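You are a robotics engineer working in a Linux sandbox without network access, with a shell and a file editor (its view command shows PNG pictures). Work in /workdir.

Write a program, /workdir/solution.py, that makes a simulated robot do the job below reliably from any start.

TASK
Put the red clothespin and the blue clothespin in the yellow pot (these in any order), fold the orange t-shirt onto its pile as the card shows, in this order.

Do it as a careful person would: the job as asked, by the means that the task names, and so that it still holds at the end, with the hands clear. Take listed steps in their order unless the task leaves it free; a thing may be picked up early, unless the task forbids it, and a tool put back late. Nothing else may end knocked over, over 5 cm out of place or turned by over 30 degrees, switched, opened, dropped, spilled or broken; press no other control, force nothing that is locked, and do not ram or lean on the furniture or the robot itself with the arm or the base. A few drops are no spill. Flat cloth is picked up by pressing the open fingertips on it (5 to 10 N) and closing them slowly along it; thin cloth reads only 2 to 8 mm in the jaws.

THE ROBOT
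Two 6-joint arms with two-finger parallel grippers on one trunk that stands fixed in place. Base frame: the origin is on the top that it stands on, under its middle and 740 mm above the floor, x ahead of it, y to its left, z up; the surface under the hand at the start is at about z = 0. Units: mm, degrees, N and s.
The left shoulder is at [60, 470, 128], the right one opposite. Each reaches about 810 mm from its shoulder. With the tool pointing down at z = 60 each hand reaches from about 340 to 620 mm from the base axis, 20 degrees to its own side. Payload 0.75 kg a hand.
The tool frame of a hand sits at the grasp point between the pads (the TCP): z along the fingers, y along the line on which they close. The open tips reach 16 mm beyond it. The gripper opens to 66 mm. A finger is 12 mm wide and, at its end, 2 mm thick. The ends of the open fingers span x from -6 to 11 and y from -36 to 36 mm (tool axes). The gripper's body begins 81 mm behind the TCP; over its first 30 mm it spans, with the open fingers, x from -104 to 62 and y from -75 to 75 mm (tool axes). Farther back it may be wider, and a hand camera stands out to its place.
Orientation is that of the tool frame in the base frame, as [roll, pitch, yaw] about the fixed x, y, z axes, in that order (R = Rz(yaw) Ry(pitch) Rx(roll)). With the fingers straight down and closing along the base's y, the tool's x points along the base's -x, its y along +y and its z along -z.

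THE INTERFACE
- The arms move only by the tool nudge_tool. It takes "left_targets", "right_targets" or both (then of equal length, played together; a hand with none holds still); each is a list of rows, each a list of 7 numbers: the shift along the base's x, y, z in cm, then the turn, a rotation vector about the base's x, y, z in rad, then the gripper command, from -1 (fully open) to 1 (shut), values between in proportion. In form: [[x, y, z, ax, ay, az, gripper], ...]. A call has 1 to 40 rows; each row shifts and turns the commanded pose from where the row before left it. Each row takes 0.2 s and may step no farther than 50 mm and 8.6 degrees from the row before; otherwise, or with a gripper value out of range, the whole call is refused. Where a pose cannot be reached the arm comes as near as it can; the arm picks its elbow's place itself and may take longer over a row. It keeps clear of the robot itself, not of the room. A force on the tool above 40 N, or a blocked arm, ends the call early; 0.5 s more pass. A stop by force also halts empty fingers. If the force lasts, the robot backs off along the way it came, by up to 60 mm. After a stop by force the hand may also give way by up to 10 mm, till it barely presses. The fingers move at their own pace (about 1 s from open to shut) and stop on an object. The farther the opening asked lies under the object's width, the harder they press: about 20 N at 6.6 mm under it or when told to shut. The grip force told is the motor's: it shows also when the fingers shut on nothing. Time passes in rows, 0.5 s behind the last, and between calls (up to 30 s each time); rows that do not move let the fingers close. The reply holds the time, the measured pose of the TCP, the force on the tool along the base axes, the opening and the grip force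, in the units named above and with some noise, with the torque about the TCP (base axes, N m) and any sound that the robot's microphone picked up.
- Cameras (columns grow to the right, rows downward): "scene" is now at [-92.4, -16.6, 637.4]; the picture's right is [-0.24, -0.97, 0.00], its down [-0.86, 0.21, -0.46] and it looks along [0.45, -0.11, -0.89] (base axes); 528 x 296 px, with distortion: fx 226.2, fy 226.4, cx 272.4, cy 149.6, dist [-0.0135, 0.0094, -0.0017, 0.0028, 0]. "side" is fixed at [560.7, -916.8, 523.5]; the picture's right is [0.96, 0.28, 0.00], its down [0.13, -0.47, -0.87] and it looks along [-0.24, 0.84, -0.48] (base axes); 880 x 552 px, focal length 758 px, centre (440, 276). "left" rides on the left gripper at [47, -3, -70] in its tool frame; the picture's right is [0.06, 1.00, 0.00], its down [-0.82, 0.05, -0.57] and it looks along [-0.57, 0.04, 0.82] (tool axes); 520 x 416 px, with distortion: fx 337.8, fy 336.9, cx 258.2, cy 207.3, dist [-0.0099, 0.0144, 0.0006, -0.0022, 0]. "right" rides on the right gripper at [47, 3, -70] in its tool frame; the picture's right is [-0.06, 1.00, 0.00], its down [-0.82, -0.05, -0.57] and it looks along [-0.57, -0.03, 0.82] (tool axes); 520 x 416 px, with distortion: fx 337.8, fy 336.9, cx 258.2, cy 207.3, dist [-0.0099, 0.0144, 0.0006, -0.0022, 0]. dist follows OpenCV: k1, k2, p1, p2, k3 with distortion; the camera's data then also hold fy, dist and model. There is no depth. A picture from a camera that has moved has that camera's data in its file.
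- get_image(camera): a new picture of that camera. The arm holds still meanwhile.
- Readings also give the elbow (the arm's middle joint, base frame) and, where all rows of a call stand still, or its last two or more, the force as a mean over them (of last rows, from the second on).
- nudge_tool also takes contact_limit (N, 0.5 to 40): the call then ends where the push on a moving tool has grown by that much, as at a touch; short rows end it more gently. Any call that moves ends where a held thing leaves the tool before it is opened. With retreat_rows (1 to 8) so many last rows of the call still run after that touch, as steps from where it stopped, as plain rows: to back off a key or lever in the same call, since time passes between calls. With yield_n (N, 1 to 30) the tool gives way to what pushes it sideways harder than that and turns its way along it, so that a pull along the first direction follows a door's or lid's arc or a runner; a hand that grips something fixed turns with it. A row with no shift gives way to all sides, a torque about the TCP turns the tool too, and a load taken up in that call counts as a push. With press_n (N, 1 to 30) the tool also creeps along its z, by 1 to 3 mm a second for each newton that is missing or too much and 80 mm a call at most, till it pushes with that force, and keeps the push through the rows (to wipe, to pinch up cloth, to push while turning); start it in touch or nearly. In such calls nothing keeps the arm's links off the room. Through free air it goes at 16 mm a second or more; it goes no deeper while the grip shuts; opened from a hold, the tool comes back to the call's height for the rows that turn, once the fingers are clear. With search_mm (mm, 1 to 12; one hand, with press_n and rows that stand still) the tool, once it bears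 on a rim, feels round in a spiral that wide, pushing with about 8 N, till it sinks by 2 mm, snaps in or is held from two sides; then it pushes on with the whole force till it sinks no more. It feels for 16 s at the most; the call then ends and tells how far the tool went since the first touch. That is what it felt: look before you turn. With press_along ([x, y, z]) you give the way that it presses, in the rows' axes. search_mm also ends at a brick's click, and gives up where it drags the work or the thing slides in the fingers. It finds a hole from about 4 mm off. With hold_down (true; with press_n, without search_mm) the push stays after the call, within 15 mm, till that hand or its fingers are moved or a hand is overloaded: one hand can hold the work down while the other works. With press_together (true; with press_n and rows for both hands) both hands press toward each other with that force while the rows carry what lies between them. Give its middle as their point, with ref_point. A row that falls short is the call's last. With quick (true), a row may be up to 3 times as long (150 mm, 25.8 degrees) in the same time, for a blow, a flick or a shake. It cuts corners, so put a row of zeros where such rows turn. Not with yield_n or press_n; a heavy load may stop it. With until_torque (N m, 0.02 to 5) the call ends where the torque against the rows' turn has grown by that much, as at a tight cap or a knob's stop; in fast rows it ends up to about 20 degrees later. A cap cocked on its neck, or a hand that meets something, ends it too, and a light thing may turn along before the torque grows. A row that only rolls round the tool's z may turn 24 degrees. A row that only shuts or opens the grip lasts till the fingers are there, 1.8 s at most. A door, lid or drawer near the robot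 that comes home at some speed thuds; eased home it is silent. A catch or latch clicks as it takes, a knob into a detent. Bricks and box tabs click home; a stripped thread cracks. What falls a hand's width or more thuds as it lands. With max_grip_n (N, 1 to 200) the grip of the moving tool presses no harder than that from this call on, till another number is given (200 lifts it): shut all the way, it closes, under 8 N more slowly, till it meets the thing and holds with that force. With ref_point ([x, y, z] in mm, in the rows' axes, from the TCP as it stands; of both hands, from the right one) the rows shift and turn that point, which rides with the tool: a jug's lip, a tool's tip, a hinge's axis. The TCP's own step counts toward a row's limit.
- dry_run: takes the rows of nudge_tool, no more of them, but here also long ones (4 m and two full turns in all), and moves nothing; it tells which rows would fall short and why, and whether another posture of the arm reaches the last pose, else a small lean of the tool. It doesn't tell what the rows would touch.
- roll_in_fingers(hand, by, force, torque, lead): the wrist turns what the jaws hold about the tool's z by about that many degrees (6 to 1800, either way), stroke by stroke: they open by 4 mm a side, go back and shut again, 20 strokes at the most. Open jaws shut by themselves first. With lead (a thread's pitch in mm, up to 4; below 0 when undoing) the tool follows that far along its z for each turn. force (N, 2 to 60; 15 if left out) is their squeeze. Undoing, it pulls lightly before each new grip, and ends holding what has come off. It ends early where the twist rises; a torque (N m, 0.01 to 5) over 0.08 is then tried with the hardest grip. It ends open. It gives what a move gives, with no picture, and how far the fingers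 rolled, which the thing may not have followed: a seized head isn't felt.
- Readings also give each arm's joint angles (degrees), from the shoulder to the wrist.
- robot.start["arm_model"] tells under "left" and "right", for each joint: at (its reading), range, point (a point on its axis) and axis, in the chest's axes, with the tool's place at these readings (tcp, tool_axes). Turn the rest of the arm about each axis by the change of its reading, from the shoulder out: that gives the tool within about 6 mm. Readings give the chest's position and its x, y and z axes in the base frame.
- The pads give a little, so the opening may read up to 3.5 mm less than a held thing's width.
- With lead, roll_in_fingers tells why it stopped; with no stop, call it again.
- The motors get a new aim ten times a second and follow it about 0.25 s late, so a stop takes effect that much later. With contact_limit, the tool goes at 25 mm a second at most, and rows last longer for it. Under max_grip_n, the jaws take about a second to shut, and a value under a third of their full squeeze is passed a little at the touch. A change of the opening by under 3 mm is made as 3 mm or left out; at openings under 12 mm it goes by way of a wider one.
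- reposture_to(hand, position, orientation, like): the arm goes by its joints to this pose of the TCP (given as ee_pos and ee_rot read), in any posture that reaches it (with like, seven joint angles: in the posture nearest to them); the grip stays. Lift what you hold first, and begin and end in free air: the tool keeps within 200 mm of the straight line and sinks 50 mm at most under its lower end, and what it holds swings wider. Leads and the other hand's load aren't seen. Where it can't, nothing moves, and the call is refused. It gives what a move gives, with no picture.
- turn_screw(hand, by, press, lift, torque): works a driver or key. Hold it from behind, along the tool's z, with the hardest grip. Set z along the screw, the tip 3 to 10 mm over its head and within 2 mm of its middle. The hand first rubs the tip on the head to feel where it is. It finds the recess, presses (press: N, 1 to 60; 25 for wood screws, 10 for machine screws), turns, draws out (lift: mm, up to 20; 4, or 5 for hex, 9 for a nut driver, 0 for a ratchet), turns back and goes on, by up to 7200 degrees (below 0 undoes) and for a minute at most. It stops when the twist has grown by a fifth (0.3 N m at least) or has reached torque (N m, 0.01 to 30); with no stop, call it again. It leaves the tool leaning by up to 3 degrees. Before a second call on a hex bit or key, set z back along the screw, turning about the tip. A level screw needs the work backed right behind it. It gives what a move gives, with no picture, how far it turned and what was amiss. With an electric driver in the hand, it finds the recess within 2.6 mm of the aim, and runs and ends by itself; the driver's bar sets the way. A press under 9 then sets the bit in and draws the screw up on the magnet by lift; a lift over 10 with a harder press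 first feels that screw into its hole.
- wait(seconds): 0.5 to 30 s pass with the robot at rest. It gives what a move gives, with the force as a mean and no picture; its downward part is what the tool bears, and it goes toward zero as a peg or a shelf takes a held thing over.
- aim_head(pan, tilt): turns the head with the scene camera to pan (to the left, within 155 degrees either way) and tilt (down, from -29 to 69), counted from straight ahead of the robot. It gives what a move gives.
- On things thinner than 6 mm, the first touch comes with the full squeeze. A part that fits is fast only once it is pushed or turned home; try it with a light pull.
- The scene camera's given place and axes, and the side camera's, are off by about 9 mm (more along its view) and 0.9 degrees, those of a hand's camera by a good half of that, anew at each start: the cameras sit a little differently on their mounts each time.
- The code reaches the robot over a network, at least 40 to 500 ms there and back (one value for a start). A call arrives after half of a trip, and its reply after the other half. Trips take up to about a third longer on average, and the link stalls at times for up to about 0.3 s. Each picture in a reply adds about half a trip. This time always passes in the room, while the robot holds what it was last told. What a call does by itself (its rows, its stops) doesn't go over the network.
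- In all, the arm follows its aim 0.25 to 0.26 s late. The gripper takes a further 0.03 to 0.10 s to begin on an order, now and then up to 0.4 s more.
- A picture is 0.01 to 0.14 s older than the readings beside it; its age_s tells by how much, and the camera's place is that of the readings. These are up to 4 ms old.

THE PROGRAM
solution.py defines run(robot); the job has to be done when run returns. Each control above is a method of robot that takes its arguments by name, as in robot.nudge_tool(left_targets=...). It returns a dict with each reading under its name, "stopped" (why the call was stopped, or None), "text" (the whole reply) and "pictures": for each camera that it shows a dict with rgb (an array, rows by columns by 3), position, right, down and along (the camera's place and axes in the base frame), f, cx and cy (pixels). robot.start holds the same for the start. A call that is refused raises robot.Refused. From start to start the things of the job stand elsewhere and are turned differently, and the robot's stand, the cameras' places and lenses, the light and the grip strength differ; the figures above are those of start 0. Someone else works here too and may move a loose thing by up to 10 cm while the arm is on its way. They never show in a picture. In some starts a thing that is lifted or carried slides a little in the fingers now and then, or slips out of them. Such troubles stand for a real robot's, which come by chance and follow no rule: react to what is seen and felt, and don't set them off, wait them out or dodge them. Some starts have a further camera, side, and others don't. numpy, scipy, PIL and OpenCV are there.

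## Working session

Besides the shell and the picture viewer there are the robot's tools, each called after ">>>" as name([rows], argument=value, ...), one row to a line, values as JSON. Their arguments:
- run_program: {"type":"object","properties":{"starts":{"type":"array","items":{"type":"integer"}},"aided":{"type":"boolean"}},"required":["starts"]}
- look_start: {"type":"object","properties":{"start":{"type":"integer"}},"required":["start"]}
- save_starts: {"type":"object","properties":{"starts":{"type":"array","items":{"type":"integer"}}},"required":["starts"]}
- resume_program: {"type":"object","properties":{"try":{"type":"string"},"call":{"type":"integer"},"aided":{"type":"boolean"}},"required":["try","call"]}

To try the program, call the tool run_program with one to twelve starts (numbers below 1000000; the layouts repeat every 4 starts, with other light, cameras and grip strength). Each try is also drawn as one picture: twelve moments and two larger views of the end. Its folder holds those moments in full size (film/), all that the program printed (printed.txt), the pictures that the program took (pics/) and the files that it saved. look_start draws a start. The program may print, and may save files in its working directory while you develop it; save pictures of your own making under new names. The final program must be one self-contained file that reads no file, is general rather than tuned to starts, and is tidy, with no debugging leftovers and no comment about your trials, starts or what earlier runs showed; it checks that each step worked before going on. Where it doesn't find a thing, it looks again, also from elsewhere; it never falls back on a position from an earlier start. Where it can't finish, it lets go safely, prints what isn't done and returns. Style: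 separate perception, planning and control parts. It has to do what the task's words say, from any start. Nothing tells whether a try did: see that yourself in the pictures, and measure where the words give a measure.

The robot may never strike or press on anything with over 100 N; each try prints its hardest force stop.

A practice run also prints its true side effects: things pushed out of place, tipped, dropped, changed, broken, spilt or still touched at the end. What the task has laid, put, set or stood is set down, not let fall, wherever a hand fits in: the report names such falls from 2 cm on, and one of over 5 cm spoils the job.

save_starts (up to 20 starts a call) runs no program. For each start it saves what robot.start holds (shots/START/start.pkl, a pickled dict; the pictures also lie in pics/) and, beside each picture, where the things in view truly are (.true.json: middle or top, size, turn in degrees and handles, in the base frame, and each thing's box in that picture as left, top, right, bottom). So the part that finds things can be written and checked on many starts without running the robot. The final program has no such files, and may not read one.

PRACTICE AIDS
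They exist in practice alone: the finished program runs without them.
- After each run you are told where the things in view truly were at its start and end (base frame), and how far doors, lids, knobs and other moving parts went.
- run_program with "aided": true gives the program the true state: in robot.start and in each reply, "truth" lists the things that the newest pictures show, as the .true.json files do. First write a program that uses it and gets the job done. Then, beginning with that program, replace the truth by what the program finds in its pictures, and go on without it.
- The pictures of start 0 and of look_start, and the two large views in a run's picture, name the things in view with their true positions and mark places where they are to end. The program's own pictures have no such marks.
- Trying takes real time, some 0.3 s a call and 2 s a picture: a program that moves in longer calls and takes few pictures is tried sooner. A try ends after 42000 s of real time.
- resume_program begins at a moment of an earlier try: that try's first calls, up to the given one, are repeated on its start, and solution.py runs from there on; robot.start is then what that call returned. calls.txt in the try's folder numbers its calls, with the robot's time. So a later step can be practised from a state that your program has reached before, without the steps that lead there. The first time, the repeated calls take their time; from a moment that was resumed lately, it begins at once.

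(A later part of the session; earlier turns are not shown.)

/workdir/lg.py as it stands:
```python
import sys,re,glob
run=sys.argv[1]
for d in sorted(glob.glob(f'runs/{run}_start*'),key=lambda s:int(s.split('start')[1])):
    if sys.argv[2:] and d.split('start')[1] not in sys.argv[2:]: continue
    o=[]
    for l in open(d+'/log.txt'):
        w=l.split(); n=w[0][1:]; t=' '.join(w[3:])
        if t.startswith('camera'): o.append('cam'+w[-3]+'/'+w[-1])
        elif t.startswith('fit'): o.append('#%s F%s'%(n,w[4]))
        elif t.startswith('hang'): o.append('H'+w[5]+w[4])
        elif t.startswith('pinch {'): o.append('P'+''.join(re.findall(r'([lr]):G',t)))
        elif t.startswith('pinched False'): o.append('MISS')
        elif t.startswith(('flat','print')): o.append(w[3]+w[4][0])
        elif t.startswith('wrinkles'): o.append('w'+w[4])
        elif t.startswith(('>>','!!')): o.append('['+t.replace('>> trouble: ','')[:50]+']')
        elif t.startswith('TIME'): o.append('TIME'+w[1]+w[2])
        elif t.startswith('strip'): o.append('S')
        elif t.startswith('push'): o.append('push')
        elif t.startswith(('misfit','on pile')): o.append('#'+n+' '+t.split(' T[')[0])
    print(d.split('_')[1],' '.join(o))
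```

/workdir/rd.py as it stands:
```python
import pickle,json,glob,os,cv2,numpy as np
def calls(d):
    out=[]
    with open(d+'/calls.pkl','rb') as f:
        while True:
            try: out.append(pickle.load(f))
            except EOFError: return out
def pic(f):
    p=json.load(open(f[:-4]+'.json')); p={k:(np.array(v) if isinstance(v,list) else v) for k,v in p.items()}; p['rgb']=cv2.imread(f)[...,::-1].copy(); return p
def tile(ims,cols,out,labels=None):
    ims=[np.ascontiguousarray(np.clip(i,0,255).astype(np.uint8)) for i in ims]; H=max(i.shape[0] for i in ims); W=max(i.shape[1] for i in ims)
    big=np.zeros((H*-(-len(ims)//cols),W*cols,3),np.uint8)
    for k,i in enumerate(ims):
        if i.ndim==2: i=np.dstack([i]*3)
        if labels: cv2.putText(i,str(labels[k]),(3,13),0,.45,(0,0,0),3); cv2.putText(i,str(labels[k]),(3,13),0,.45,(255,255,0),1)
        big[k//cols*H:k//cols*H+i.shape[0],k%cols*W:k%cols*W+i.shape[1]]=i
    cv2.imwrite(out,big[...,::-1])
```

>>> run_program(starts=[84,85,86,87,88,89,90,91,92,93,94,95], aided=true)

```text
start 84: the program ran to its end; ended at 604 s after 339 calls; force stops 0; side effects: none; picture: runs/034_start84/film.png
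truly, at the start (base frame, mm): red clothespin middle [393.0, -392.0, 9.0], turned 75.0 degrees; yellow pot top [259.0, -334.0, 4.0], turned 101.0 degrees; blue clothespin middle [389.0, -339.0, 9.0], turned 91.0 degrees; orange t-shirt middle [283.0, -14.0, 33.0], its own corners (two of the hem, then the upper outer ends) [[362.0, -7.0, 1.0], [290.0, -19.0, 1.0], [232.0, 85.0, 1.0], [337.0, -90.0, 1.0]], the middle of its top edge [197.0, 9.0, 5.0], 20% lying open; folded green t-shirt middle [298.0, 400.0, 31.0], turned 88.0 degrees; folded blue t-shirt middle [288.0, 399.0, 10.0], turned 85.0 degrees; pot middle [259.0, -334.0, 20.0], turned 101.0 degrees
truly, at the end (base frame, mm): red clothespin middle [261.0, -351.0, 13.0], turned 98.0 degrees; yellow pot top [259.0, -334.0, 4.0], turned 101.0 degrees; blue clothespin middle [254.0, -318.0, 13.0], turned 100.0 degrees; orange t-shirt middle [192.0, 123.0, 20.0], its own corners (two of the hem, then the upper outer ends) [[234.0, -7.0, 19.0], [178.0, 249.0, 30.0], [190.0, -48.0, 5.0], [223.0, 213.0, 1.0]], the middle of its top edge [248.0, 70.0, 2.0], 26% lying open; folded green t-shirt middle [298.0, 400.0, 31.0], turned 88.0 degrees; folded blue t-shirt middle [288.0, 399.0, 10.0], turned 85.0 degrees; pot middle [259.0, -334.0, 20.0], turned 101.0 degrees; folding card middle [-160.0, 5.0, 133.0], turned 91.0 degrees

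start 85: the program ran to its end; ended at 486 s after 259 calls; force stops 0; side effects: child tee is still touched; picture: runs/034_start85/film.png
truly, at the start (base frame, mm): red clothespin middle [408.0, -382.0, 9.0], turned 75.0 degrees; yellow pot top [251.0, -377.0, 4.0], turned 71.0 degrees; blue clothespin middle [385.0, -325.0, 9.0], turned 90.0 degrees; orange t-shirt middle [284.0, -12.0, 34.0], its own corners (two of the hem, then the upper outer ends) [[278.0, -53.0, 1.0], [258.0, -3.0, 2.0], [277.0, 103.0, 1.0], [343.0, -49.0, 1.0]], the middle of its top edge [276.0, 24.0, 44.0], 18% lying open; pot middle [251.0, -377.0, 20.0], turned 71.0 degrees; trim tray middle [215.0, -120.0, -183.0], turned 90.0 degrees; detergent parts tray middle [215.0, 160.0, -183.0], turned 90.0 degrees; cartridge tray middle [215.0, -400.0, -183.0], turned 90.0 degrees; folding card middle [-159.0, -24.0, 133.0], turned 90.0 degrees
truly, at the end (base frame, mm): red clothespin middle [247.0, -396.0, 13.0], turned 67.0 degrees; yellow pot top [251.0, -377.0, 4.0], turned 71.0 degrees; blue clothespin middle [256.0, -367.0, 13.0], turned 68.0 degrees; orange t-shirt middle [233.0, -16.0, 4.0], its own corners (two of the hem, then the upper outer ends) [[367.0, 211.0, 1.0], [119.0, 208.0, 8.0], [117.0, -156.0, 10.0], [447.0, -139.0, 5.0]], the middle of its top edge [220.0, -207.0, 2.0], 86% lying open; folded blue t-shirt middle [308.0, 412.0, 10.0], turned 70.0 degrees; folded green t-shirt middle [318.0, 414.0, 31.0], turned 73.0 degrees; detergent parts tray middle [215.0, 160.0, -183.0], turned 90.0 degrees; trim tray middle [215.0, -120.0, -183.0], turned 90.0 degrees; pot middle [251.0, -377.0, 20.0], turned 71.0 degrees; softener parts tray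 middle [215.0, 440.0, -182.0], turned 90.0 degrees; cartridge tray middle [215.0, -400.0, -183.0], turned 90.0 degrees; green mailer front wall middle [288.0, 190.0, -373.0], turned to 0.0 degrees (shut 90.0, open 0.0); green mailer right front ear middle [287.0, 299.0, -373.0], turned to -0.0 degrees (shut 90.0, open 0.0); green mailer left front ear middle [287.0, 81.0, -373.0], turned to -0.0 degrees (shut 90.0, open 0.0); green mailer middle [205.0, 190.0, -373.0], turned 90.0 degrees; green mailer right outer wall middle [205.0, 308.0, -373.0], turned to -0.0 degrees (shut 90.0, open 0.0)
truly, parts that move: green mailer left inner wall turns from 90 (shut) to 0 (open) degrees: 0 at the start, 0 to 0 on the way, 0 at the end; green mailer left wall top turns from 90 (shut) to 0 (open) degrees: 0 at the start, 0 to 0 on the way, 0 at the end; green mailer left front ear turns from 90 (shut) to 0 (open) degrees: -0 at the start, -0 to -0 on the way, -0 at the end; green mailer left outer wall turns from 90 (shut) to 0 (open) degrees: -0 at the start, -0 to -0 on the way, -0 at the end; green mailer right outer wall turns from 90 (shut) to 0 (open) degrees: -0 at the start, -0 to -0 on the way, -0 at the end; green mailer right wall top turns from 90 (shut) to 0 (open) degrees: 0 at the start, 0 to 0 on the way, 0 at the end; green mailer right inner wall turns from 90 (shut) to 0 (open) degrees: 0 at the start, 0 to 0 on the way, 0 at the end; green mailer front wall turns from 90 (shut) to 0 (open) degrees: 0 at the start, 0 to 0 on the way, 0 at the end

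start 86: the program ran to its end; ended at 582 s after 371 calls; force stops 0; side effects: child tee is still touched; picture: runs/034_start86/film.png
truly, at the start (base frame, mm): red clothespin middle [404.0, -373.0, 9.0], turned 99.0 degrees; yellow pot top [251.0, -357.0, 4.0], turned 81.0 degrees; blue clothespin middle [386.0, -312.0, 9.0], turned 82.0 degrees; orange t-shirt middle [287.0, 14.0, 33.0], its own corners (two of the hem, then the upper outer ends) [[208.0, 7.0, 1.0], [280.0, 19.0, 1.0], [338.0, -85.0, 1.0], [233.0, 90.0, 1.0]], the middle of its top edge [373.0, -9.0, 5.0], 20% lying open; folded green t-shirt middle [369.0, 414.0, 31.0], turned 82.0 degrees; folded blue t-shirt middle [359.0, 417.0, 10.0], turned 79.0 degrees; pot middle [251.0, -357.0, 20.0], turned 81.0 degrees
truly, at the end (base frame, mm): red clothespin middle [247.0, -366.0, 13.0], turned 86.0 degrees; blue clothespin middle [252.0, -336.0, 13.0], turned 87.0 degrees; orange t-shirt middle [255.0, -117.0, 14.0], its own corners (two of the hem, then the upper outer ends) [[240.0, -130.0, 51.0], [282.0, -140.0, 60.0], [322.0, -162.0, 17.0], [246.0, -164.0, 6.0]], the middle of its top edge [261.0, -229.0, 2.0], 25% lying open; pot middle [251.0, -356.0, 20.0], turned 81.0 degrees; folding card middle [-160.0, 28.0, 133.0], turned 91.0 degrees; drawer tub middle [275.0, -180.0, -357.0], turned 90.0 degrees; arm tray middle [-75.0, -400.0, -183.0], turned 90.0 degrees; green mailer left inner wall middle [205.0, 8.0, -373.0], turned to 0.0 degrees (shut 90.0, open 0.0)
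truly, parts that move: green mailer left inner wall turns from 90 (shut) to 0 (open) degrees: 0 at the start, 0 to 0 on the way, 0 at the end; green mailer left front ear turns from 90 (shut) to 0 (open) degrees: -0 at the start, -0 to -0 on the way, -0 at the end; green mailer left wall top turns from 90 (shut) to 0 (open) degrees: 0 at the start, 0 to 0 on the way, 0 at the end; green mailer left outer wall turns from 90 (shut) to 0 (open) degrees: -0 at the start, -0 to -0 on the way, -0 at the end; green mailer front wall turns from 90 (shut) to 0 (open) degrees: 0 at the start, 0 to 0 on the way, 0 at the end; green mailer right outer wall turns from 90 (shut) to 0 (open) degrees: -0 at the start, -0 to -0 on the way, -0 at the end; green mailer right wall top turns from 90 (shut) to 0 (open) degrees: 0 at the start, 0 to 0 on the way, 0 at the end; green mailer right inner wall turns from 90 (shut) to 0 (open) degrees: 0 at the start, 0 to 0 on the way, 0 at the end

start 87: the program ran to its end; ended at 358 s after 245 calls; force stops 0; side effects: none; picture: runs/034_start87/film.png
truly, at the start (base frame, mm): red clothespin middle [345.0, -358.0, 9.0], turned 103.0 degrees; yellow pot top [180.0, -294.0, 4.0], turned 83.0 degrees; blue clothespin middle [332.0, -272.0, 9.0], turned 76.0 degrees; orange t-shirt middle [236.0, 61.0, 34.0], its own corners (two of the hem, then the upper outer ends) [[242.0, 103.0, 1.0], [262.0, 53.0, 2.0], [243.0, -53.0, 1.0], [177.0, 99.0, 1.0]], the middle of its top edge [244.0, 26.0, 44.0], 18% lying open; pot middle [180.0, -294.0, 20.0], turned 83.0 degrees
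truly, at the end (base frame, mm): red clothespin middle [176.0, -313.0, 13.0], turned 87.0 degrees; yellow pot top [180.0, -294.0, 4.0], turned 83.0 degrees; blue clothespin middle [182.0, -282.0, 13.0], turned 87.0 degrees; orange t-shirt middle [335.0, 474.0, 59.0], its own corners (two of the hem, then the upper outer ends) [[252.0, 440.0, 43.0], [245.0, 501.0, 49.0], [279.0, 537.0, 59.0], [257.0, 446.0, 61.0]], the middle of its top edge [220.0, 482.0, 43.0], 26% lying open; pot middle [180.0, -294.0, 20.0], turned 83.0 degrees; folded green t-shirt middle [326.0, 465.0, 31.0], turned 92.0 degrees; folded blue t-shirt middle [313.0, 460.0, 10.0], turned 91.0 degrees
truly, parts that move: green mailer left front ear turns from 90 (shut) to 0 (open) degrees: -0 at the start, -0 to -0 on the way, -0 at the end; green mailer left inner wall turns from 90 (shut) to 0 (open) degrees: 0 at the start, 0 to 0 on the way, 0 at the end; green mailer left wall top turns from 90 (shut) to 0 (open) degrees: 0 at the start, 0 to 0 on the way, 0 at the end; green mailer left outer wall turns from 90 (shut) to 0 (open) degrees: -0 at the start, -0 to -0 on the way, -0 at the end; green mailer front wall turns from 90 (shut) to 0 (open) degrees: 0 at the start, 0 to 0 on the way, 0 at the end; green mailer right outer wall turns from 90 (shut) to 0 (open) degrees: -0 at the start, -0 to -0 on the way, -0 at the end; green mailer right wall top turns from 90 (shut) to 0 (open) degrees: 0 at the start, 0 to 0 on the way, 0 at the end; green mailer right front ear turns from 90 (shut) to 0 (open) degrees: -0 at the start, -0 to -0 on the way, -0 at the end

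start 88: the program ran to its end; ended at 610 s after 339 calls; force stops 0; side effects: child tee is still touched; picture: runs/034_start88/film.png
truly, at the start (base frame, mm): red clothespin middle [393.0, -392.0, 9.0], turned 75.0 degrees; yellow pot top [259.0, -334.0, 4.0], turned 101.0 degrees; blue clothespin middle [389.0, -339.0, 9.0], turned 91.0 degrees; orange t-shirt middle [283.0, -14.0, 33.0], its own corners (two of the hem, then the upper outer ends) [[362.0, -7.0, 1.0], [290.0, -19.0, 1.0], [232.0, 85.0, 1.0], [337.0, -90.0, 1.0]], the middle of its top edge [197.0, 9.0, 5.0], 20% lying open; folded green t-shirt middle [298.0, 400.0, 31.0], turned 88.0 degrees; folded blue t-shirt middle [288.0, 399.0, 10.0], turned 85.0 degrees; pot middle [259.0, -334.0, 20.0], turned 101.0 degrees
truly, at the end (base frame, mm): red clothespin middle [261.0, -351.0, 13.0], turned 100.0 degrees; blue clothespin middle [254.0, -321.0, 13.0], turned 100.0 degrees; orange t-shirt middle [242.0, -49.0, 7.0], its own corners (two of the hem, then the upper outer ends) [[219.0, 174.0, 19.0], [235.0, 179.0, 19.0], [308.0, -180.0, 16.0], [248.0, -185.0, 14.0]], the middle of its top edge [249.0, -245.0, 2.0], 48% lying open; folded blue t-shirt middle [287.0, 417.0, 10.0], turned 85.0 degrees; folded green t-shirt middle [297.0, 417.0, 31.0], turned 85.0 degrees; folding card middle [-160.0, 5.0, 133.0], turned 91.0 degrees; green mailer front wall middle [288.0, 190.0, -373.0], turned to 0.0 degrees (shut 90.0, open 0.0); green mailer middle [205.0, 190.0, -373.0], turned 90.0 degrees; green mailer left front ear middle [287.0, 81.0, -373.0], turned to -0.0 degrees (shut 90.0, open 0.0); green mailer left outer wall middle [205.0, 72.0, -373.0], turned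 to -0.0 degrees (shut 90.0, open 0.0); green mailer left wall top middle [205.0, 40.0, -373.0], turned to 0.0 degrees (shut 90.0, open 0.0); green mailer right front ear middle [287.0, 299.0, -373.0], turned to -0.0 degrees (shut 90.0, open 0.0); green mailer right outer wall middle [205.0, 307.0, -373.0], turned to -0.0 degrees (shut 90.0, open 0.0); green mailer left inner wall middle [205.0, 8.0, -373.0], turned to 0.0 degrees (shut 90.0, open 0.0); green mailer right wall top middle [205.0, 340.0, -373.0], turned to 0.0 degrees (shut 90.0, open 0.0); green mailer right inner wall middle [205.0, 372.0, -373.0], turned to 0.0 degrees (shut 90.0, open 0.0)
truly, parts that move: green mailer left inner wall turns from 90 (shut) to 0 (open) degrees: 0 at the start, 0 to 0 on the way, 0 at the end; green mailer left wall top turns from 90 (shut) to 0 (open) degrees: 0 at the start, 0 to 0 on the way, 0 at the end; green mailer left front ear turns from 90 (shut) to 0 (open) degrees: -0 at the start, -0 to -0 on the way, -0 at the end; green mailer left outer wall turns from 90 (shut) to 0 (open) degrees: -0 at the start, -0 to -0 on the way, -0 at the end; green mailer front wall turns from 90 (shut) to 0 (open) degrees: 0 at the start, 0 to 0 on the way, 0 at the end; green mailer right outer wall turns from 90 (shut) to 0 (open) degrees: -0 at the start, -0 to -0 on the way, -0 at the end; green mailer right wall top turns from 90 (shut) to 0 (open) degrees: 0 at the start, 0 to 0 on the way, 0 at the end; green mailer right inner wall turns from 90 (shut) to 0 (open) degrees: 0 at the start, 0 to 0 on the way, 0 at the end

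start 89: the program ran to its end; ended at 492 s after 261 calls; force stops 0; side effects: none; picture: runs/034_start89/film.png
truly, at the start (base frame, mm): red clothespin middle [408.0, -382.0, 9.0], turned 75.0 degrees; yellow pot top [251.0, -377.0, 4.0], turned 71.0 degrees; blue clothespin middle [385.0, -325.0, 9.0], turned 90.0 degrees; orange t-shirt middle [284.0, -12.0, 34.0], its own corners (two of the hem, then the upper outer ends) [[278.0, -53.0, 1.0], [258.0, -3.0, 2.0], [277.0, 103.0, 1.0], [343.0, -50.0, 1.0]], the middle of its top edge [276.0, 24.0, 44.0], 18% lying open; pot middle [251.0, -377.0, 20.0], turned 71.0 degrees; folding card middle [-159.0, -24.0, 133.0], turned 90.0 degrees
truly, at the end (base frame, mm): red clothespin middle [248.0, -396.0, 13.0], turned 70.0 degrees; yellow pot top [251.0, -377.0, 4.0], turned 71.0 degrees; blue clothespin middle [259.0, -362.0, 13.0], turned 70.0 degrees; orange t-shirt middle [347.0, 426.0, 56.0], its own corners (two of the hem, then the upper outer ends) [[232.0, 435.0, 43.0], [291.0, 508.0, 49.0], [332.0, 500.0, 66.0], [279.0, 444.0, 66.0]], the middle of its top edge [249.0, 474.0, 43.0], 26% lying open; pot middle [251.0, -377.0, 20.0], turned 71.0 degrees; folded green t-shirt middle [333.0, 426.0, 31.0], turned 67.0 degrees; folded blue t-shirt middle [322.0, 424.0, 10.0], turned 67.0 degrees

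start 90: the program ran to its end; ended at 551 s after 335 calls; force stops 0; side effects: child tee is still touched; picture: runs/034_start90/film.png
truly, at the start (base frame, mm): red clothespin middle [404.0, -373.0, 9.0], turned 99.0 degrees; yellow pot top [251.0, -357.0, 4.0], turned 81.0 degrees; blue clothespin middle [386.0, -312.0, 9.0], turned 82.0 degrees; orange t-shirt middle [287.0, 14.0, 33.0], its own corners (two of the hem, then the upper outer ends) [[208.0, 7.0, 1.0], [280.0, 19.0, 1.0], [338.0, -85.0, 1.0], [233.0, 90.0, 1.0]], the middle of its top edge [373.0, -9.0, 5.0], 20% lying open; pot middle [251.0, -357.0, 20.0], turned 81.0 degrees
truly, at the end (base frame, mm): red clothespin middle [247.0, -368.0, 13.0], turned 86.0 degrees; yellow pot top [251.0, -357.0, 4.0], turned 81.0 degrees; blue clothespin middle [258.0, -336.0, 13.0], turned 85.0 degrees; orange t-shirt middle [245.0, -19.0, 4.0], its own corners (two of the hem, then the upper outer ends) [[98.0, 194.0, 20.0], [371.0, 218.0, 4.0], [488.0, -111.0, 4.0], [126.0, -166.0, 15.0]], the middle of its top edge [253.0, -211.0, 6.0], 91% lying open; pot middle [251.0, -357.0, 20.0], turned 81.0 degrees; folding card middle [-160.0, 28.0, 133.0], turned 91.0 degrees; folded blue t-shirt middle [359.0, 417.0, 10.0], turned 79.0 degrees; folded green t-shirt middle [369.0, 414.0, 31.0], turned 82.0 degrees

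start 91: the program ran to its end; ended at 333 s after 223 calls; force stops 1, the hardest at 45 N; side effects: none; picture: runs/034_start91/film.png
truly, at the start (base frame, mm): red clothespin middle [345.0, -358.0, 9.0], turned 103.0 degrees; yellow pot top [180.0, -294.0, 4.0], turned 83.0 degrees; blue clothespin middle [332.0, -272.0, 9.0], turned 76.0 degrees; orange t-shirt middle [236.0, 61.0, 34.0], its own corners (two of the hem, then the upper outer ends) [[242.0, 103.0, 1.0], [262.0, 53.0, 2.0], [243.0, -53.0, 1.0], [177.0, 99.0, 1.0]], the middle of its top edge [244.0, 26.0, 44.0], 18% lying open; pot middle [180.0, -294.0, 20.0], turned 83.0 degrees
truly, at the end (base frame, mm): red clothespin middle [190.0, -286.0, 13.0], turned 98.0 degrees; yellow pot top [181.0, -314.0, 4.0], turned 87.0 degrees; blue clothespin middle [185.0, -270.0, 13.0], turned 91.0 degrees; orange t-shirt middle [327.0, 469.0, 58.0], its own corners (two of the hem, then the upper outer ends) [[227.0, 402.0, 43.0], [242.0, 485.0, 56.0], [265.0, 528.0, 54.0], [268.0, 500.0, 77.0]], the middle of its top edge [220.0, 472.0, 43.0], 25% lying open; pot middle [181.0, -314.0, 20.0], turned 87.0 degrees; folded green t-shirt middle [323.0, 465.0, 31.0], turned 90.0 degrees; folded blue t-shirt middle [313.0, 462.0, 10.0], turned 90.0 degrees

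start 92: the program ran to its end; ended at 383 s after 246 calls; force stops 0; side effects: none; picture: runs/034_start92/film.png
truly, at the start (base frame, mm): red clothespin middle [393.0, -392.0, 9.0], turned 75.0 degrees; yellow pot top [259.0, -334.0, 4.0], turned 101.0 degrees; blue clothespin middle [389.0, -339.0, 9.0], turned 91.0 degrees; orange t-shirt middle [283.0, -14.0, 33.0], its own corners (two of the hem, then the upper outer ends) [[362.0, -7.0, 1.0], [290.0, -19.0, 1.0], [232.0, 85.0, 1.0], [337.0, -90.0, 1.0]], the middle of its top edge [197.0, 9.0, 5.0], 20% lying open; pot middle [259.0, -334.0, 20.0], turned 101.0 degrees; folded green t-shirt middle [298.0, 400.0, 31.0], turned 88.0 degrees; folded blue t-shirt middle [288.0, 399.0, 10.0], turned 85.0 degrees; folding card middle [-160.0, 5.0, 133.0], turned 91.0 degrees
truly, at the end (base frame, mm): red clothespin middle [260.0, -349.0, 13.0], turned 101.0 degrees; yellow pot top [259.0, -334.0, 4.0], turned 101.0 degrees; blue clothespin middle [255.0, -320.0, 13.0], turned 101.0 degrees; orange t-shirt middle [315.0, 417.0, 56.0], its own corners (two of the hem, then the upper outer ends) [[214.0, 382.0, 47.0], [218.0, 461.0, 50.0], [267.0, 488.0, 56.0], [257.0, 417.0, 64.0]], the middle of its top edge [205.0, 426.0, 43.0], 25% lying open; folded green t-shirt middle [302.0, 415.0, 31.0], turned 86.0 degrees; pot middle [259.0, -334.0, 20.0], turned 101.0 degrees; folded blue t-shirt middle [291.0, 416.0, 10.0], turned 85.0 degrees
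truly, parts that move: green mailer left inner wall turns from 90 (shut) to 0 (open) degrees: 0 at the start, 0 to 0 on the way, 0 at the end; green mailer left wall top turns from 90 (shut) to 0 (open) degrees: 0 at the start, 0 to 0 on the way, 0 at the end; green mailer left front ear turns from 90 (shut) to 0 (open) degrees: -0 at the start, -0 to -0 on the way, -0 at the end; green mailer left outer wall turns from 90 (shut) to 0 (open) degrees: -0 at the start, -0 to -0 on the way, -0 at the end; green mailer front wall turns from 90 (shut) to 0 (open) degrees: 0 at the start, 0 to 0 on the way, 0 at the end; green mailer right outer wall turns from 90 (shut) to 0 (open) degrees: -0 at the start, -0 to -0 on the way, -0 at the end; green mailer right wall top turns from 90 (shut) to 0 (open) degrees: 0 at the start, 0 to 0 on the way, 0 at the end; green mailer right front ear turns from 90 (shut) to 0 (open) degrees: -0 at the start, -0 to -0 on the way, -0 at the end

start 93: the program ran to its end; ended at 451 s after 246 calls; force stops 0; side effects: none; picture: runs/034_start93/film.png
truly, at the start (base frame, mm): red clothespin middle [408.0, -382.0, 9.0], turned 75.0 degrees; yellow pot top [251.0, -377.0, 4.0], turned 71.0 degrees; blue clothespin middle [385.0, -325.0, 9.0], turned 90.0 degrees; orange t-shirt middle [284.0, -12.0, 34.0], its own corners (two of the hem, then the upper outer ends) [[278.0, -53.0, 1.0], [258.0, -3.0, 2.0], [277.0, 103.0, 1.0], [343.0, -49.0, 1.0]], the middle of its top edge [276.0, 24.0, 44.0], 18% lying open; pot middle [251.0, -377.0, 20.0], turned 71.0 degrees; folding card middle [-159.0, -24.0, 133.0], turned 90.0 degrees
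truly, at the end (base frame, mm): red clothespin middle [248.0, -397.0, 13.0], turned 69.0 degrees; yellow pot top [251.0, -377.0, 4.0], turned 71.0 degrees; blue clothespin middle [257.0, -365.0, 13.0], turned 68.0 degrees; orange t-shirt middle [340.0, 414.0, 58.0], its own corners (two of the hem, then the upper outer ends) [[232.0, 410.0, 43.0], [274.0, 449.0, 52.0], [317.0, 488.0, 54.0], [252.0, 413.0, 56.0]], the middle of its top edge [241.0, 479.0, 45.0], 27% lying open; folded green t-shirt middle [328.0, 419.0, 31.0], turned 67.0 degrees; pot middle [251.0, -377.0, 20.0], turned 71.0 degrees; folded blue t-shirt middle [318.0, 417.0, 10.0], turned 68.0 degrees

start 94: the program ran to its end; ended at 589 s after 354 calls; force stops 0; side effects: child tee is still touched; picture: runs/034_start94/film.png
truly, at the start (base frame, mm): red clothespin middle [405.0, -373.0, 9.0], turned 99.0 degrees; yellow pot top [251.0, -357.0, 4.0], turned 81.0 degrees; blue clothespin middle [386.0, -312.0, 9.0], turned 82.0 degrees; orange t-shirt middle [287.0, 14.0, 33.0], its own corners (two of the hem, then the upper outer ends) [[208.0, 7.0, 1.0], [280.0, 19.0, 1.0], [338.0, -85.0, 1.0], [233.0, 90.0, 1.0]], the middle of its top edge [373.0, -9.0, 5.0], 20% lying open; folded green t-shirt middle [369.0, 414.0, 31.0], turned 82.0 degrees; folded blue t-shirt middle [359.0, 417.0, 10.0], turned 79.0 degrees; pot middle [251.0, -357.0, 20.0], turned 81.0 degrees
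truly, at the end (base frame, mm): red clothespin middle [248.0, -369.0, 13.0], turned 86.0 degrees; yellow pot top [251.0, -357.0, 4.0], turned 81.0 degrees; blue clothespin middle [254.0, -338.0, 13.0], turned 86.0 degrees; orange t-shirt middle [585.0, -8.0, 231.0], its own corners (two of the hem, then the upper outer ends) [[574.0, 201.0, 387.0], [589.0, 221.0, 120.0], [569.0, -79.0, -4.0], [578.0, -154.0, 381.0]], the middle of its top edge [554.0, -173.0, 214.0], 20% lying open

start 95: the program ran to its end; ended at 422 s after 255 calls; force stops 0; side effects: none; picture: runs/034_start95/film.png
truly, at the start (base frame, mm): red clothespin middle [345.0, -358.0, 9.0], turned 103.0 degrees; yellow pot top [180.0, -294.0, 4.0], turned 83.0 degrees; blue clothespin middle [332.0, -272.0, 9.0], turned 76.0 degrees; orange t-shirt middle [236.0, 61.0, 34.0], its own corners (two of the hem, then the upper outer ends) [[242.0, 103.0, 1.0], [262.0, 53.0, 2.0], [243.0, -53.0, 1.0], [177.0, 99.0, 1.0]], the middle of its top edge [244.0, 26.0, 44.0], 18% lying open; pot middle [180.0, -294.0, 20.0], turned 83.0 degrees; trim tray middle [165.0, -70.0, -183.0], turned 90.0 degrees
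truly, at the end (base frame, mm): red clothespin middle [177.0, -314.0, 13.0], turned 83.0 degrees; yellow pot top [180.0, -294.0, 4.0], turned 83.0 degrees; blue clothespin middle [181.0, -282.0, 13.0], turned 86.0 degrees; orange t-shirt middle [334.0, 468.0, 57.0], its own corners (two of the hem, then the upper outer ends) [[236.0, 420.0, 49.0], [241.0, 525.0, 46.0], [275.0, 527.0, 63.0], [279.0, 462.0, 74.0]], the middle of its top edge [225.0, 464.0, 44.0], 26% lying open; pot middle [180.0, -294.0, 20.0], turned 83.0 degrees; folded green t-shirt middle [328.0, 464.0, 31.0], turned 90.0 degrees; folded blue t-shirt middle [317.0, 459.0, 10.0], turned 90.0 degrees
truly, parts that move: green mailer left front ear turns from 90 (shut) to 0 (open) degrees: -0 at the start, -0 to -0 on the way, -0 at the end; green mailer left inner wall turns from 90 (shut) to 0 (open) degrees: 0 at the start, 0 to 0 on the way, 0 at the end; green mailer left wall top turns from 90 (shut) to 0 (open) degrees: 0 at the start, 0 to 0 on the way, 0 at the end; green mailer left outer wall turns from 90 (shut) to 0 (open) degrees: -0 at the start, -0 to -0 on the way, -0 at the end; green mailer front wall turns from 90 (shut) to 0 (open) degrees: 0 at the start, 0 to 0 on the way, 0 at the end; green mailer right outer wall turns from 90 (shut) to 0 (open) degrees: -0 at the start, -0 to -0 on the way, -0 at the end; green mailer right wall top turns from 90 (shut) to 0 (open) degrees: 0 at the start, 0 to 0 on the way, 0 at the end; green mailer right front ear turns from 90 (shut) to 0 (open) degrees: -0 at the start, -0 to -0 on the way, -0 at the end
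```

```bash
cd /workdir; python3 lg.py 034
```

```text
start84 cam6/2.2 #60 F-493 Hr208 Pl Hl526 Pr MISS [the fingers found no cloth] #96 F-413 Pr MISS [the fingers found no cloth] #113 F-267 Pr MISS [the fingers found no cloth] #129 F-269 Pr MISS [the fingers found no cloth] #145 F-270 Pr MISS [the fingers found no cloth] #162 F-267 Pr MISS [the fingers found no cloth] #178 F-260 Pr MISS [the fingers found no cloth] #194 F-259 Pr MISS [the fingers found no cloth] #210 F-261 Pr MISS [the fingers found no cloth] #227 F-265 Pr MISS [the fingers found no cloth] #244 F-265 Pr MISS [the fingers found no cloth] #261 F-261 Pr MISS [the fingers found no cloth] #277 F-264 Pr MISS [the fingers found no cloth] #293 F-262 Pr MISS [the fingers found no cloth] #309 F-262 Pr MISS [the fingers found no cloth] #325 F-256 Pr MISS [the fingers found no cloth] TIMEt604r191
start85 cam7/0.6 #60 F-449 Hr266 Pl Hl424 Pr #88 F689 Plr #99 F181 flatF #102 F688 Pr Hr520 Pl #125 F710 Plr #136 F408 flatF #139 F663 Pr Hr522 Pl #162 F711 Pr Hr492 Pl #183 F786 Plr #194 F225 flatF #197 F594 Pr Hr518 Pl #220 F-335 Pl Hl518 Pr #241 F750 Plr #252 F507 flatT printT #255 F992 Plr TIMEt486r206
start86 cam6/0.4 #60 F-516 Hr316 Pl Hl520 Pr #87 F266 Pl Hl496 Pr #108 F1030 Pr Hr514 Pl #129 F865 Plr #140 F633 flatT printF w17.4 #143 F956 Plr #154 F691 flatT printT #157 F1007 Plr #168 F658 flatT printF w4.0 #175 F854 S Plr S Plr push Plr #237 on pile (19 21 12) box([300,131] -11 216x184) box([308,133] -14 206x170) [the t-shirt does not lie neatly on the pile] push push #257 F132 Pl Hl370 Pr Hr520 Pl #293 F685 Pr Hr478 Pl #314 F825 Plr #330 F554 flatF #333 F925 Plr #344 F671 flatT printF w3.3 #351 F925 S Plr S Plr TIMEt582r241
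start87 cam5/0.9 #59 F-541 Hr382 Pl Hl480 Pr #87 F319 Pl Hl522 Pr #108 F830 Pl Hl514 Pr #129 F964 Plr #145 F559 flatF #148 F952 Plr #159 F692 flatT printF w3.8 #166 F920 S Plr S Plr push Plr #228 on pile (10 11 8) box([321,140] -6 229x173) box([322,133] -7 213x175) push push [>> Done.]
start88 cam8/0.6 #60 F-579 Hr180 Pl Hl522 Pr #88 F732 Pl Hl518 Pr #109 F947 Plr #120 F502 flatT printT #123 F977 Plr #134 F663 flatT printT #137 F1001 Plr #148 F657 flatT printF w3.5 #155 F894 S Plr S Plr push Plr #217 on pile (14 10 15) box([271,138] -8 223x184) box([276,137] -6 212x175) [the t-shirt does not lie neatly on the pile] push push #237 F-69 Pl Hl320 Pr Hr490 Pl #269 F623 Pr Hr482 Pl #290 F771 Plr #301 F397 flatF #304 F763 Plr #315 F728 flatT printF w7.3 #322 F913 S Plr S Plr TIMEt610r240
start89 cam7/0.7 #60 F-443 Hr272 Pl Hl434 Pr #88 F11 Pl Hl520 Pr #109 F715 Pr Hr518 Pl #130 F727 Pl Hl518 Pr #150 F929 Plr #161 F473 flatF #164 F909 Plr #175 F674 flatT printF w2.9 #182 F924 S Plr S Plr push Plr #244 on pile (7 4 8) box([256,135] -11 217x176) box([256,137] -7 210x173) push push [>> Done.]
start90 cam6/0.4 #59 F-512 Hr332 Pl Hl496 Pr #87 F22 Pl Hl508 Pr #108 F972 Plr #121 F584 flatT printT #124 F974 Plr #135 F701 flatT printF w1.7 #142 F903 S Plr S [the far side did not fold in] #159 F202 Pl Hl466 [the lowest tip lies out of reach] #174 F-974 Hr338 Pl Hl510 Pr #202 F-29 Pr Hr522 Pl #223 F153 Pl Hl498 Pr #244 F116 Pl Hl482 Pr #265 F303 Pl Hl434 Pr #291 F608 Pr Hr522 Pl #312 F818 Plr #323 F340 flatF #326 F733 Plr TIMEt551r230
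start91 cam6/1.3 #60 F-563 Hr390 Pl Hl490 Pr #87 F736 Pl Hl454 Pr #108 F671 Plr [!! stopped in row 12 (right hand): the force on th] [stopped in row 12 (right hand): the force on the t] #112 F676 Plr #123 F621 flatT printT #126 F952 Plr #137 F710 flatT printF w3.5 #144 F902 S Plr S Plr push Plr #206 on pile (7 12 13) box([310,132] -7 227x168) box([317,133] -10 213x176) push push [>> Done.]
start92 cam6/0.6 #60 F-617 Hr180 Pl Hl480 Pr #88 F-404 Pr Hr310 Pl Hl436 Pr #121 F740 Plr #132 F415 flatF #135 F859 Plr #146 F713 flatT printT #149 F991 Plr #160 F664 flatT printF w4.4 #167 F898 S Plr S Plr push Plr #229 on pile (6 9 4) box([280,131] -1 216x172) box([279,133] -5 213x174) push push [>> Done.]
start93 cam5/0.8 #60 F-439 Hr276 Pl Hl382 Pr Hr502 Pl #100 F513 Pl Hl518 Pr #121 F656 Plr #132 F546 flatF #135 F928 Plr #146 F676 flatT printT #149 F987 Plr #160 F698 flatT printF w3.0 #167 F916 S Plr S Plr push Plr #229 on pile (13 11 11) box([251,133] -6 225x165) box([252,135] -6 209x172) push push [>> Done.]
start94 cam7/0.3 #60 F-557 Hr326 Pl Hl506 Pr #88 F60 Pl Hl522 Pr #109 F734 Plr #130 F392 flatF #133 F829 Plr #144 F697 flatT printF w6.9 #151 F891 S Plr S Plr push Plr #214 on pile (22 24 14) box([299,134] -11 231x185) box([307,137] -15 208x171) [the t-shirt does not lie neatly on the pile] push push #234 F44 Pl Hl436 Pr Hr500 Pl #275 F299 Pl Hl512 Pr #296 F750 Plr #309 F206 flatF #312 F528 Pr Hr518 Pl #333 F873 Plr #344 F608 flatT printT #347 F957 Plr TIMEt589r240
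start95 cam5/1.0 #60 F-557 Hr396 Pl Hl470 Pr #87 F303 Pl Hl506 Pr #108 F887 Pl Hl522 Pr #129 F930 Plr #140 F534 flatT printT #143 F910 Plr #154 F656 flatT printT #157 F974 Plr #168 F703 flatT printF w4.4 #175 F882 S Plr S Plr push Plr #238 on pile (8 12 11) box([309,130] -9 228x179) box([312,132] -12 214x174) push push [>> Done.]
```

```bash
cd /workdir; sed -n 1,200p runs/034_start84/log.txt | cut -c1-230 | sed -n 8,60p; cat shw.py | head -40
```

```text
#60 t68 r4 fit -493 o[120,-284] up83 s1.000 mask30984 T[[362,-7],[290,-19],[232,85],[337,-90],[197,9]] open 0.20 top 114
#63 t77 r10 hang 208 r [372,71,528] e[2,6,-12] L84 g7.0 T[[461,168],[413,127],[340,154],[374,46],[346,105]] open 0.13 top 562
#64 t82 r14 let go r [167,-191,47] e[2,-1,2] L0 g6.6
#67 t86 r16 pinch {l:G([315,-71] y-37 g50)}
#71 t94 r20 pinched True l [316,-76,2] e[0,0,0] L8 g2.4
#74 t98 r22 hang 526 l [378,-68,526] e[8,-3,-14] L84 g2.4 T[[384,-56],[431,-47],[302,-68],[443,-76],[360,-59]] open 0.09 top 544
#76 t101 r24 pinch {r:G([370,-23] y60 g50)}
#89 t127 r52 pinched False l [171,190,284] e[6,0,-6] L0 g2.4 | r [343,-3,4] e[0,0,0] L0 g0.0
#90 t127 r53 >> trouble: the fingers found no cloth
#90 t127 r53 RECOVER l [171,190,284] e[6,0,-6] L0 g2.4 | r [343,-3,4] e[0,0,0] L0 g0.0
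#90 t127 r53 let go l [171,190,284] e[6,0,-6] L0 g2.4 | r [343,-3,4] e[0,0,0] L0 g0.0
#93 t135 r57 let go l [226,32,37] e[6,2,-3] L0 g2.4
#96 t144 r62 fit -413 o[65,334] up-54 s0.989 mask38224 T[[253,-10],[176,244],[218,-52],[223,213],[256,72]] open 0.26 top 62
#97 t149 r63 pinch {r:G([236,24] y70 g66)}
#109 t170 r74 pinched False r [235,24,15] e[0,0,0] L0 g0.0
#110 t170 r74 >> trouble: the fingers found no cloth
#110 t170 r74 RECOVER r [235,24,15] e[0,0,0] L0 g0.0
#110 t170 r74 let go r [235,24,15] e[0,0,0] L0 g0.0
#113 t177 r76 fit -267 o[-39,294] up-42 s0.989 mask38512 T[[230,-8],[178,249],[187,-46],[223,213],[248,70]] open 0.26 top 61
#114 t182 r76 pinch {r:G([238,36] y70 g66)}
#125 t201 r84 pinched False r [238,36,18] e[0,0,0] L0 g0.0
#126 t201 r84 >> trouble: the fingers found no cloth
#126 t201 r84 RECOVER r [238,36,18] e[0,0,0] L0 g0.0
#126 t201 r84 let go r [238,36,18] e[0,0,0] L0 g0.0
#129 t207 r86 fit -269 o[-40,293] up-41 s0.989 mask38524 T[[231,-9],[178,249],[187,-46],[223,213],[248,70]] open 0.26 top 62
#130 t212 r86 pinch {r:G([238,36] y70 g66)}
#141 t232 r95 pinched False r [237,34,17] e[0,0,0] L0 g0.0
#142 t232 r95 >> trouble: the fingers found no cloth
#142 t232 r95 RECOVER r [237,34,17] e[0,0,0] L0 g0.0
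#142 t232 r95 let go r [237,34,17] e[0,0,0] L0 g0.0
#145 t238 r97 fit -270 o[-40,293] up-42 s0.989 mask38540 T[[231,-9],[178,249],[187,-46],[223,213],[248,70]] open 0.26 top 62
#146 t243 r97 pinch {r:G([238,36] y70 g66)}
#158 t264 r105 pinched False r [237,37,16] e[0,0,0] L0 g0.0
#159 t264 r105 >> trouble: the fingers found no cloth
#159 t264 r105 RECOVER r [237,37,16] e[0,0,0] L0 g0.0
#159 t264 r105 let go r [237,37,16] e[0,0,0] L0 g0.0
#162 t270 r107 fit -267 o[-39,292] up-42 s0.989 mask38644 T[[233,-7],[178,249],[188,-47],[223,213],[248,70]] open 0.26 top 62
#163 t275 r107 pinch {r:G([240,36] y70 g66)}
#174 t294 r114 pinched False r [239,35,15] e[0,0,0] L0 g0.0
#175 t294 r114 >> trouble: the fingers found no cloth
#175 t294 r114 RECOVER r [239,35,15] e[0,0,0] L0 g0.0
#175 t294 r114 let go r [239,35,15] e[0,0,0] L0 g0.0
#178 t300 r116 fit -260 o[-38,292] up-42 s0.989 mask38724 T[[233,-7],[178,249],[188,-47],[223,213],[248,70]] open 0.26 top 62
#179 t305 r116 pinch {r:G([240,36] y70 g66)}
#190 t324 r124 pinched False r [240,36,15] e[0,0,0] L0 g0.0
#191 t324 r124 >> trouble: the fingers found no cloth
#191 t324 r124 RECOVER r [240,36,15] e[0,0,0] L0 g0.0
#191 t324 r124 let go r [240,36,15] e[0,0,0] L0 g0.0
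#194 t330 r126 fit -259 o[-39,292] up-42 s0.989 mask38720 T[[233,-7],[178,249],[188,-47],[223,213],[248,70]] open 0.26 top 62
#195 t335 r127 pinch {r:G([240,36] y70 g66)}
#206 t355 r135 pinched False r [240,36,17] e[0,0,0] L0 g0.0
#207 t355 r135 >> trouble: the fingers found no cloth
#207 t355 r135 RECOVER r [240,36,17] e[0,0,0] L0 g0.0
from dv import *
ims=[];lab=[]; k=float(os.environ.get('K',1.2))
for a in sys.argv[2:]:
    st,n=a.split('#'); d=f'runs/{sys.argv[1]}_start{st}'; f=picmap(d)[int(n)]
    if 'scene' in f and not os.environ.get('RAW'): ims.append(top(scene(d,int(n)),float(os.environ.get('Z',4)),k))
    else: ims.append(pic(f)['rgb'])
    lab.append(a)
tile(ims,int(os.environ.get('COLS',3)),'tmp/a.png',lab)
```

```bash
cd /workdir; cat dv.py; ls runs/034_start84/pics | grep png | tr '\n' ' '; cat runs/034_start84/calls.txt | sed -n 70,128p | cut -c1-150
```

```text
import sys,re; sys.path.insert(0,'/workdir')
from rd import *
exec(''.join(open(f'/workdir/p/{n}.py').read() for n in ('1geometry','2perception','3planning')))
def camera_of(d):
    if os.path.exists(d+'/cam.pkl'): return pickle.load(open(d+'/cam.pkl','rb'))
    C={c[0]:c for c in calls(d)}; n1=int([l for l in open(d+'/log.txt') if ' camera ' in l][0].split()[0][1:])
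    sc=[(n,s) for n,s in picmap(d).items() if n<=n1]; tips=[];px=[]
    for n,s in sc[1:]:
        r=[c for k,c in sorted(C.items()) if k<=n and 'left_ee_pos' in c[4]][-1][4]; v=View(pic(s))
        for h in HANDS:
            R=Rotation.from_euler('xyz',r[h+'_ee_rot'],degrees=True).as_matrix(); at=np.array(r[h+'_ee_pos'])+16*R[:,2]
            if r[h+'_finger_gap']<25 and at[2]<130:
                p=find_fingertips(v,at,R)
                if p is not None: tips.append(at); px.append(p)
    cam=fit_camera(pic(sc[0][1]),np.array(tips),np.array(px)); pickle.dump(cam,open(d+'/cam.pkl','wb')); return cam
_M={}
def picmap(d):
    if d not in _M:
        g=[c[0] for c in calls(d) if c[2]=='get_image']; f=[s for s in sorted(glob.glob(d+'/pics/*.png'),key=lambda s:int(os.path.basename(s).split('_')[0])) if not os.path.basename(s).startswith('000')]
        _M[d]=dict(zip(g,f[len(f)-len(g):]))
    return _M[d]
def scene(d,n,edge=None): return Scene(View(pic(picmap(d)[n]),*camera_of(d)),edge)
X0,X1,Y0,Y1=540,-10,310,-310
def top(s,z=4,k=2.):
    G=np.stack(np.mgrid[X0:X1:-k,Y0:Y1:-k],-1).astype(float); im=s.view.sample(s.view.rgb,np.insert(G,2,z,-1))
    return np.ascontiguousarray(np.clip(im/s.white*215,0,255).astype(np.uint8))
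def px(p,k=2.): return np.round((np.array([X0,Y0])-np.asarray(p)[...,:2])/k)[...,::-1].astype('i4')
def fitlines(d):
    for l in open(d+'/log.txt'):
        w=l.split()
        if w[3]=='fit':
            m=re.search(r'T(\S+)',l); yield int(w[0][1:]),(np.array(eval(m[1])) if m else None),l
def marks(im,T,k=2.):
    if T is not None:
        for p,t in zip(T,'HHSSN'): cv2.putText(im,t,tuple(map(int,px(p,k)+(-4,4))),0,.4,(0,0,0),1)
def choose(m,F,s):
    g=side_grasps(m,F,s.edge)
    if g: return 'side',g
    if area(m)<HEAP_AREA: return 'heap',{}
    g=corner_grasp(m,F,s.edge)
    if g: return 'corner',dict([g])
    return 'stray',dict([stray_grasp(m,s.edge)])
000_left.png 000_right.png 000_scene.png 000_side.png 003_scene.png 004_scene.png 006_scene.png 009_scene.png 012_scene.png 015_scene.png 018_scene.png 019_scene.png 021_right.png 031_right.png 038_scene.png 040_right.png 042_scene.png 044_right.png 054_right.png 061_scene.png 063_right.png 065_scene.png 066_scene.png 070_scene.png 075_scene.png 081_left.png 084_scene.png 086_scene.png 103_right.png 111_scene.png 128_right.png 131_scene.png 146_right.png 149_scene.png 164_right.png 167_scene.png 183_right.png 186_scene.png 200_right.png 203_scene.png 217_right.png 220_scene.png 234_right.png 237_scene.png 252_right.png 255_scene.png 270_right.png 273_scene.png 288_right.png 291_scene.png 305_right.png 308_scene.png 321_right.png 325_scene.png 338_right.png 342_scene.png 355_right.png 359_scene.png 372_right.png 70 92.1 s nudge_tool
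71 94.2 s nudge_tool
72 94.5 s get_image
73 97.9 s nudge_tool
74 98.1 s get_image
75 100.9 s nudge_tool
76 101.2 s get_image
77 104.6 s nudge_tool
78 106.4 s nudge_tool
79 108.1 s nudge_tool
80 111.1 s nudge_tool
81 112.7 s nudge_tool
82 113.6 s nudge_tool
83 115.3 s nudge_tool
84 117.6 s nudge_tool
85 120.4 s nudge_tool
86 122.0 s nudge_tool
87 122.9 s nudge_tool
88 124.7 s nudge_tool
89 126.8 s nudge_tool
90 127.0 s get_image
91 129.5 s nudge_tool
92 132.1 s nudge_tool
93 135.4 s nudge_tool
94 141.8 s nudge_tool
95 144.1 s nudge_tool
96 144.3 s get_image
97 149.2 s nudge_tool
98 151.1 s nudge_tool
99 152.1 s nudge_tool
100 154.0 s nudge_tool
101 156.5 s nudge_tool
102 158.2 s nudge_tool
103 159.8 s nudge_tool
104 161.6 s nudge_tool
105 163.3 s nudge_tool
106 165.5 s nudge_tool
107 167.0 s nudge_tool
108 168.7 s nudge_tool
109 170.4 s nudge_tool
110 170.6 s get_image
111 174.1 s nudge_tool
112 176.7 s nudge_tool
113 177.0 s get_image
114 181.7 s nudge_tool
115 183.7 s nudge_tool
116 185.4 s nudge_tool
117 187.2 s nudge_tool
118 188.7 s nudge_tool
119 190.3 s nudge_tool
120 192.0 s nudge_tool
121 193.8 s nudge_tool
122 196.3 s nudge_tool
123 197.9 s nudge_tool
124 199.6 s nudge_tool
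125 201.3 s nudge_tool
126 201.6 s get_image
127 204.2 s nudge_tool
128 206.9 s nudge_tool
```

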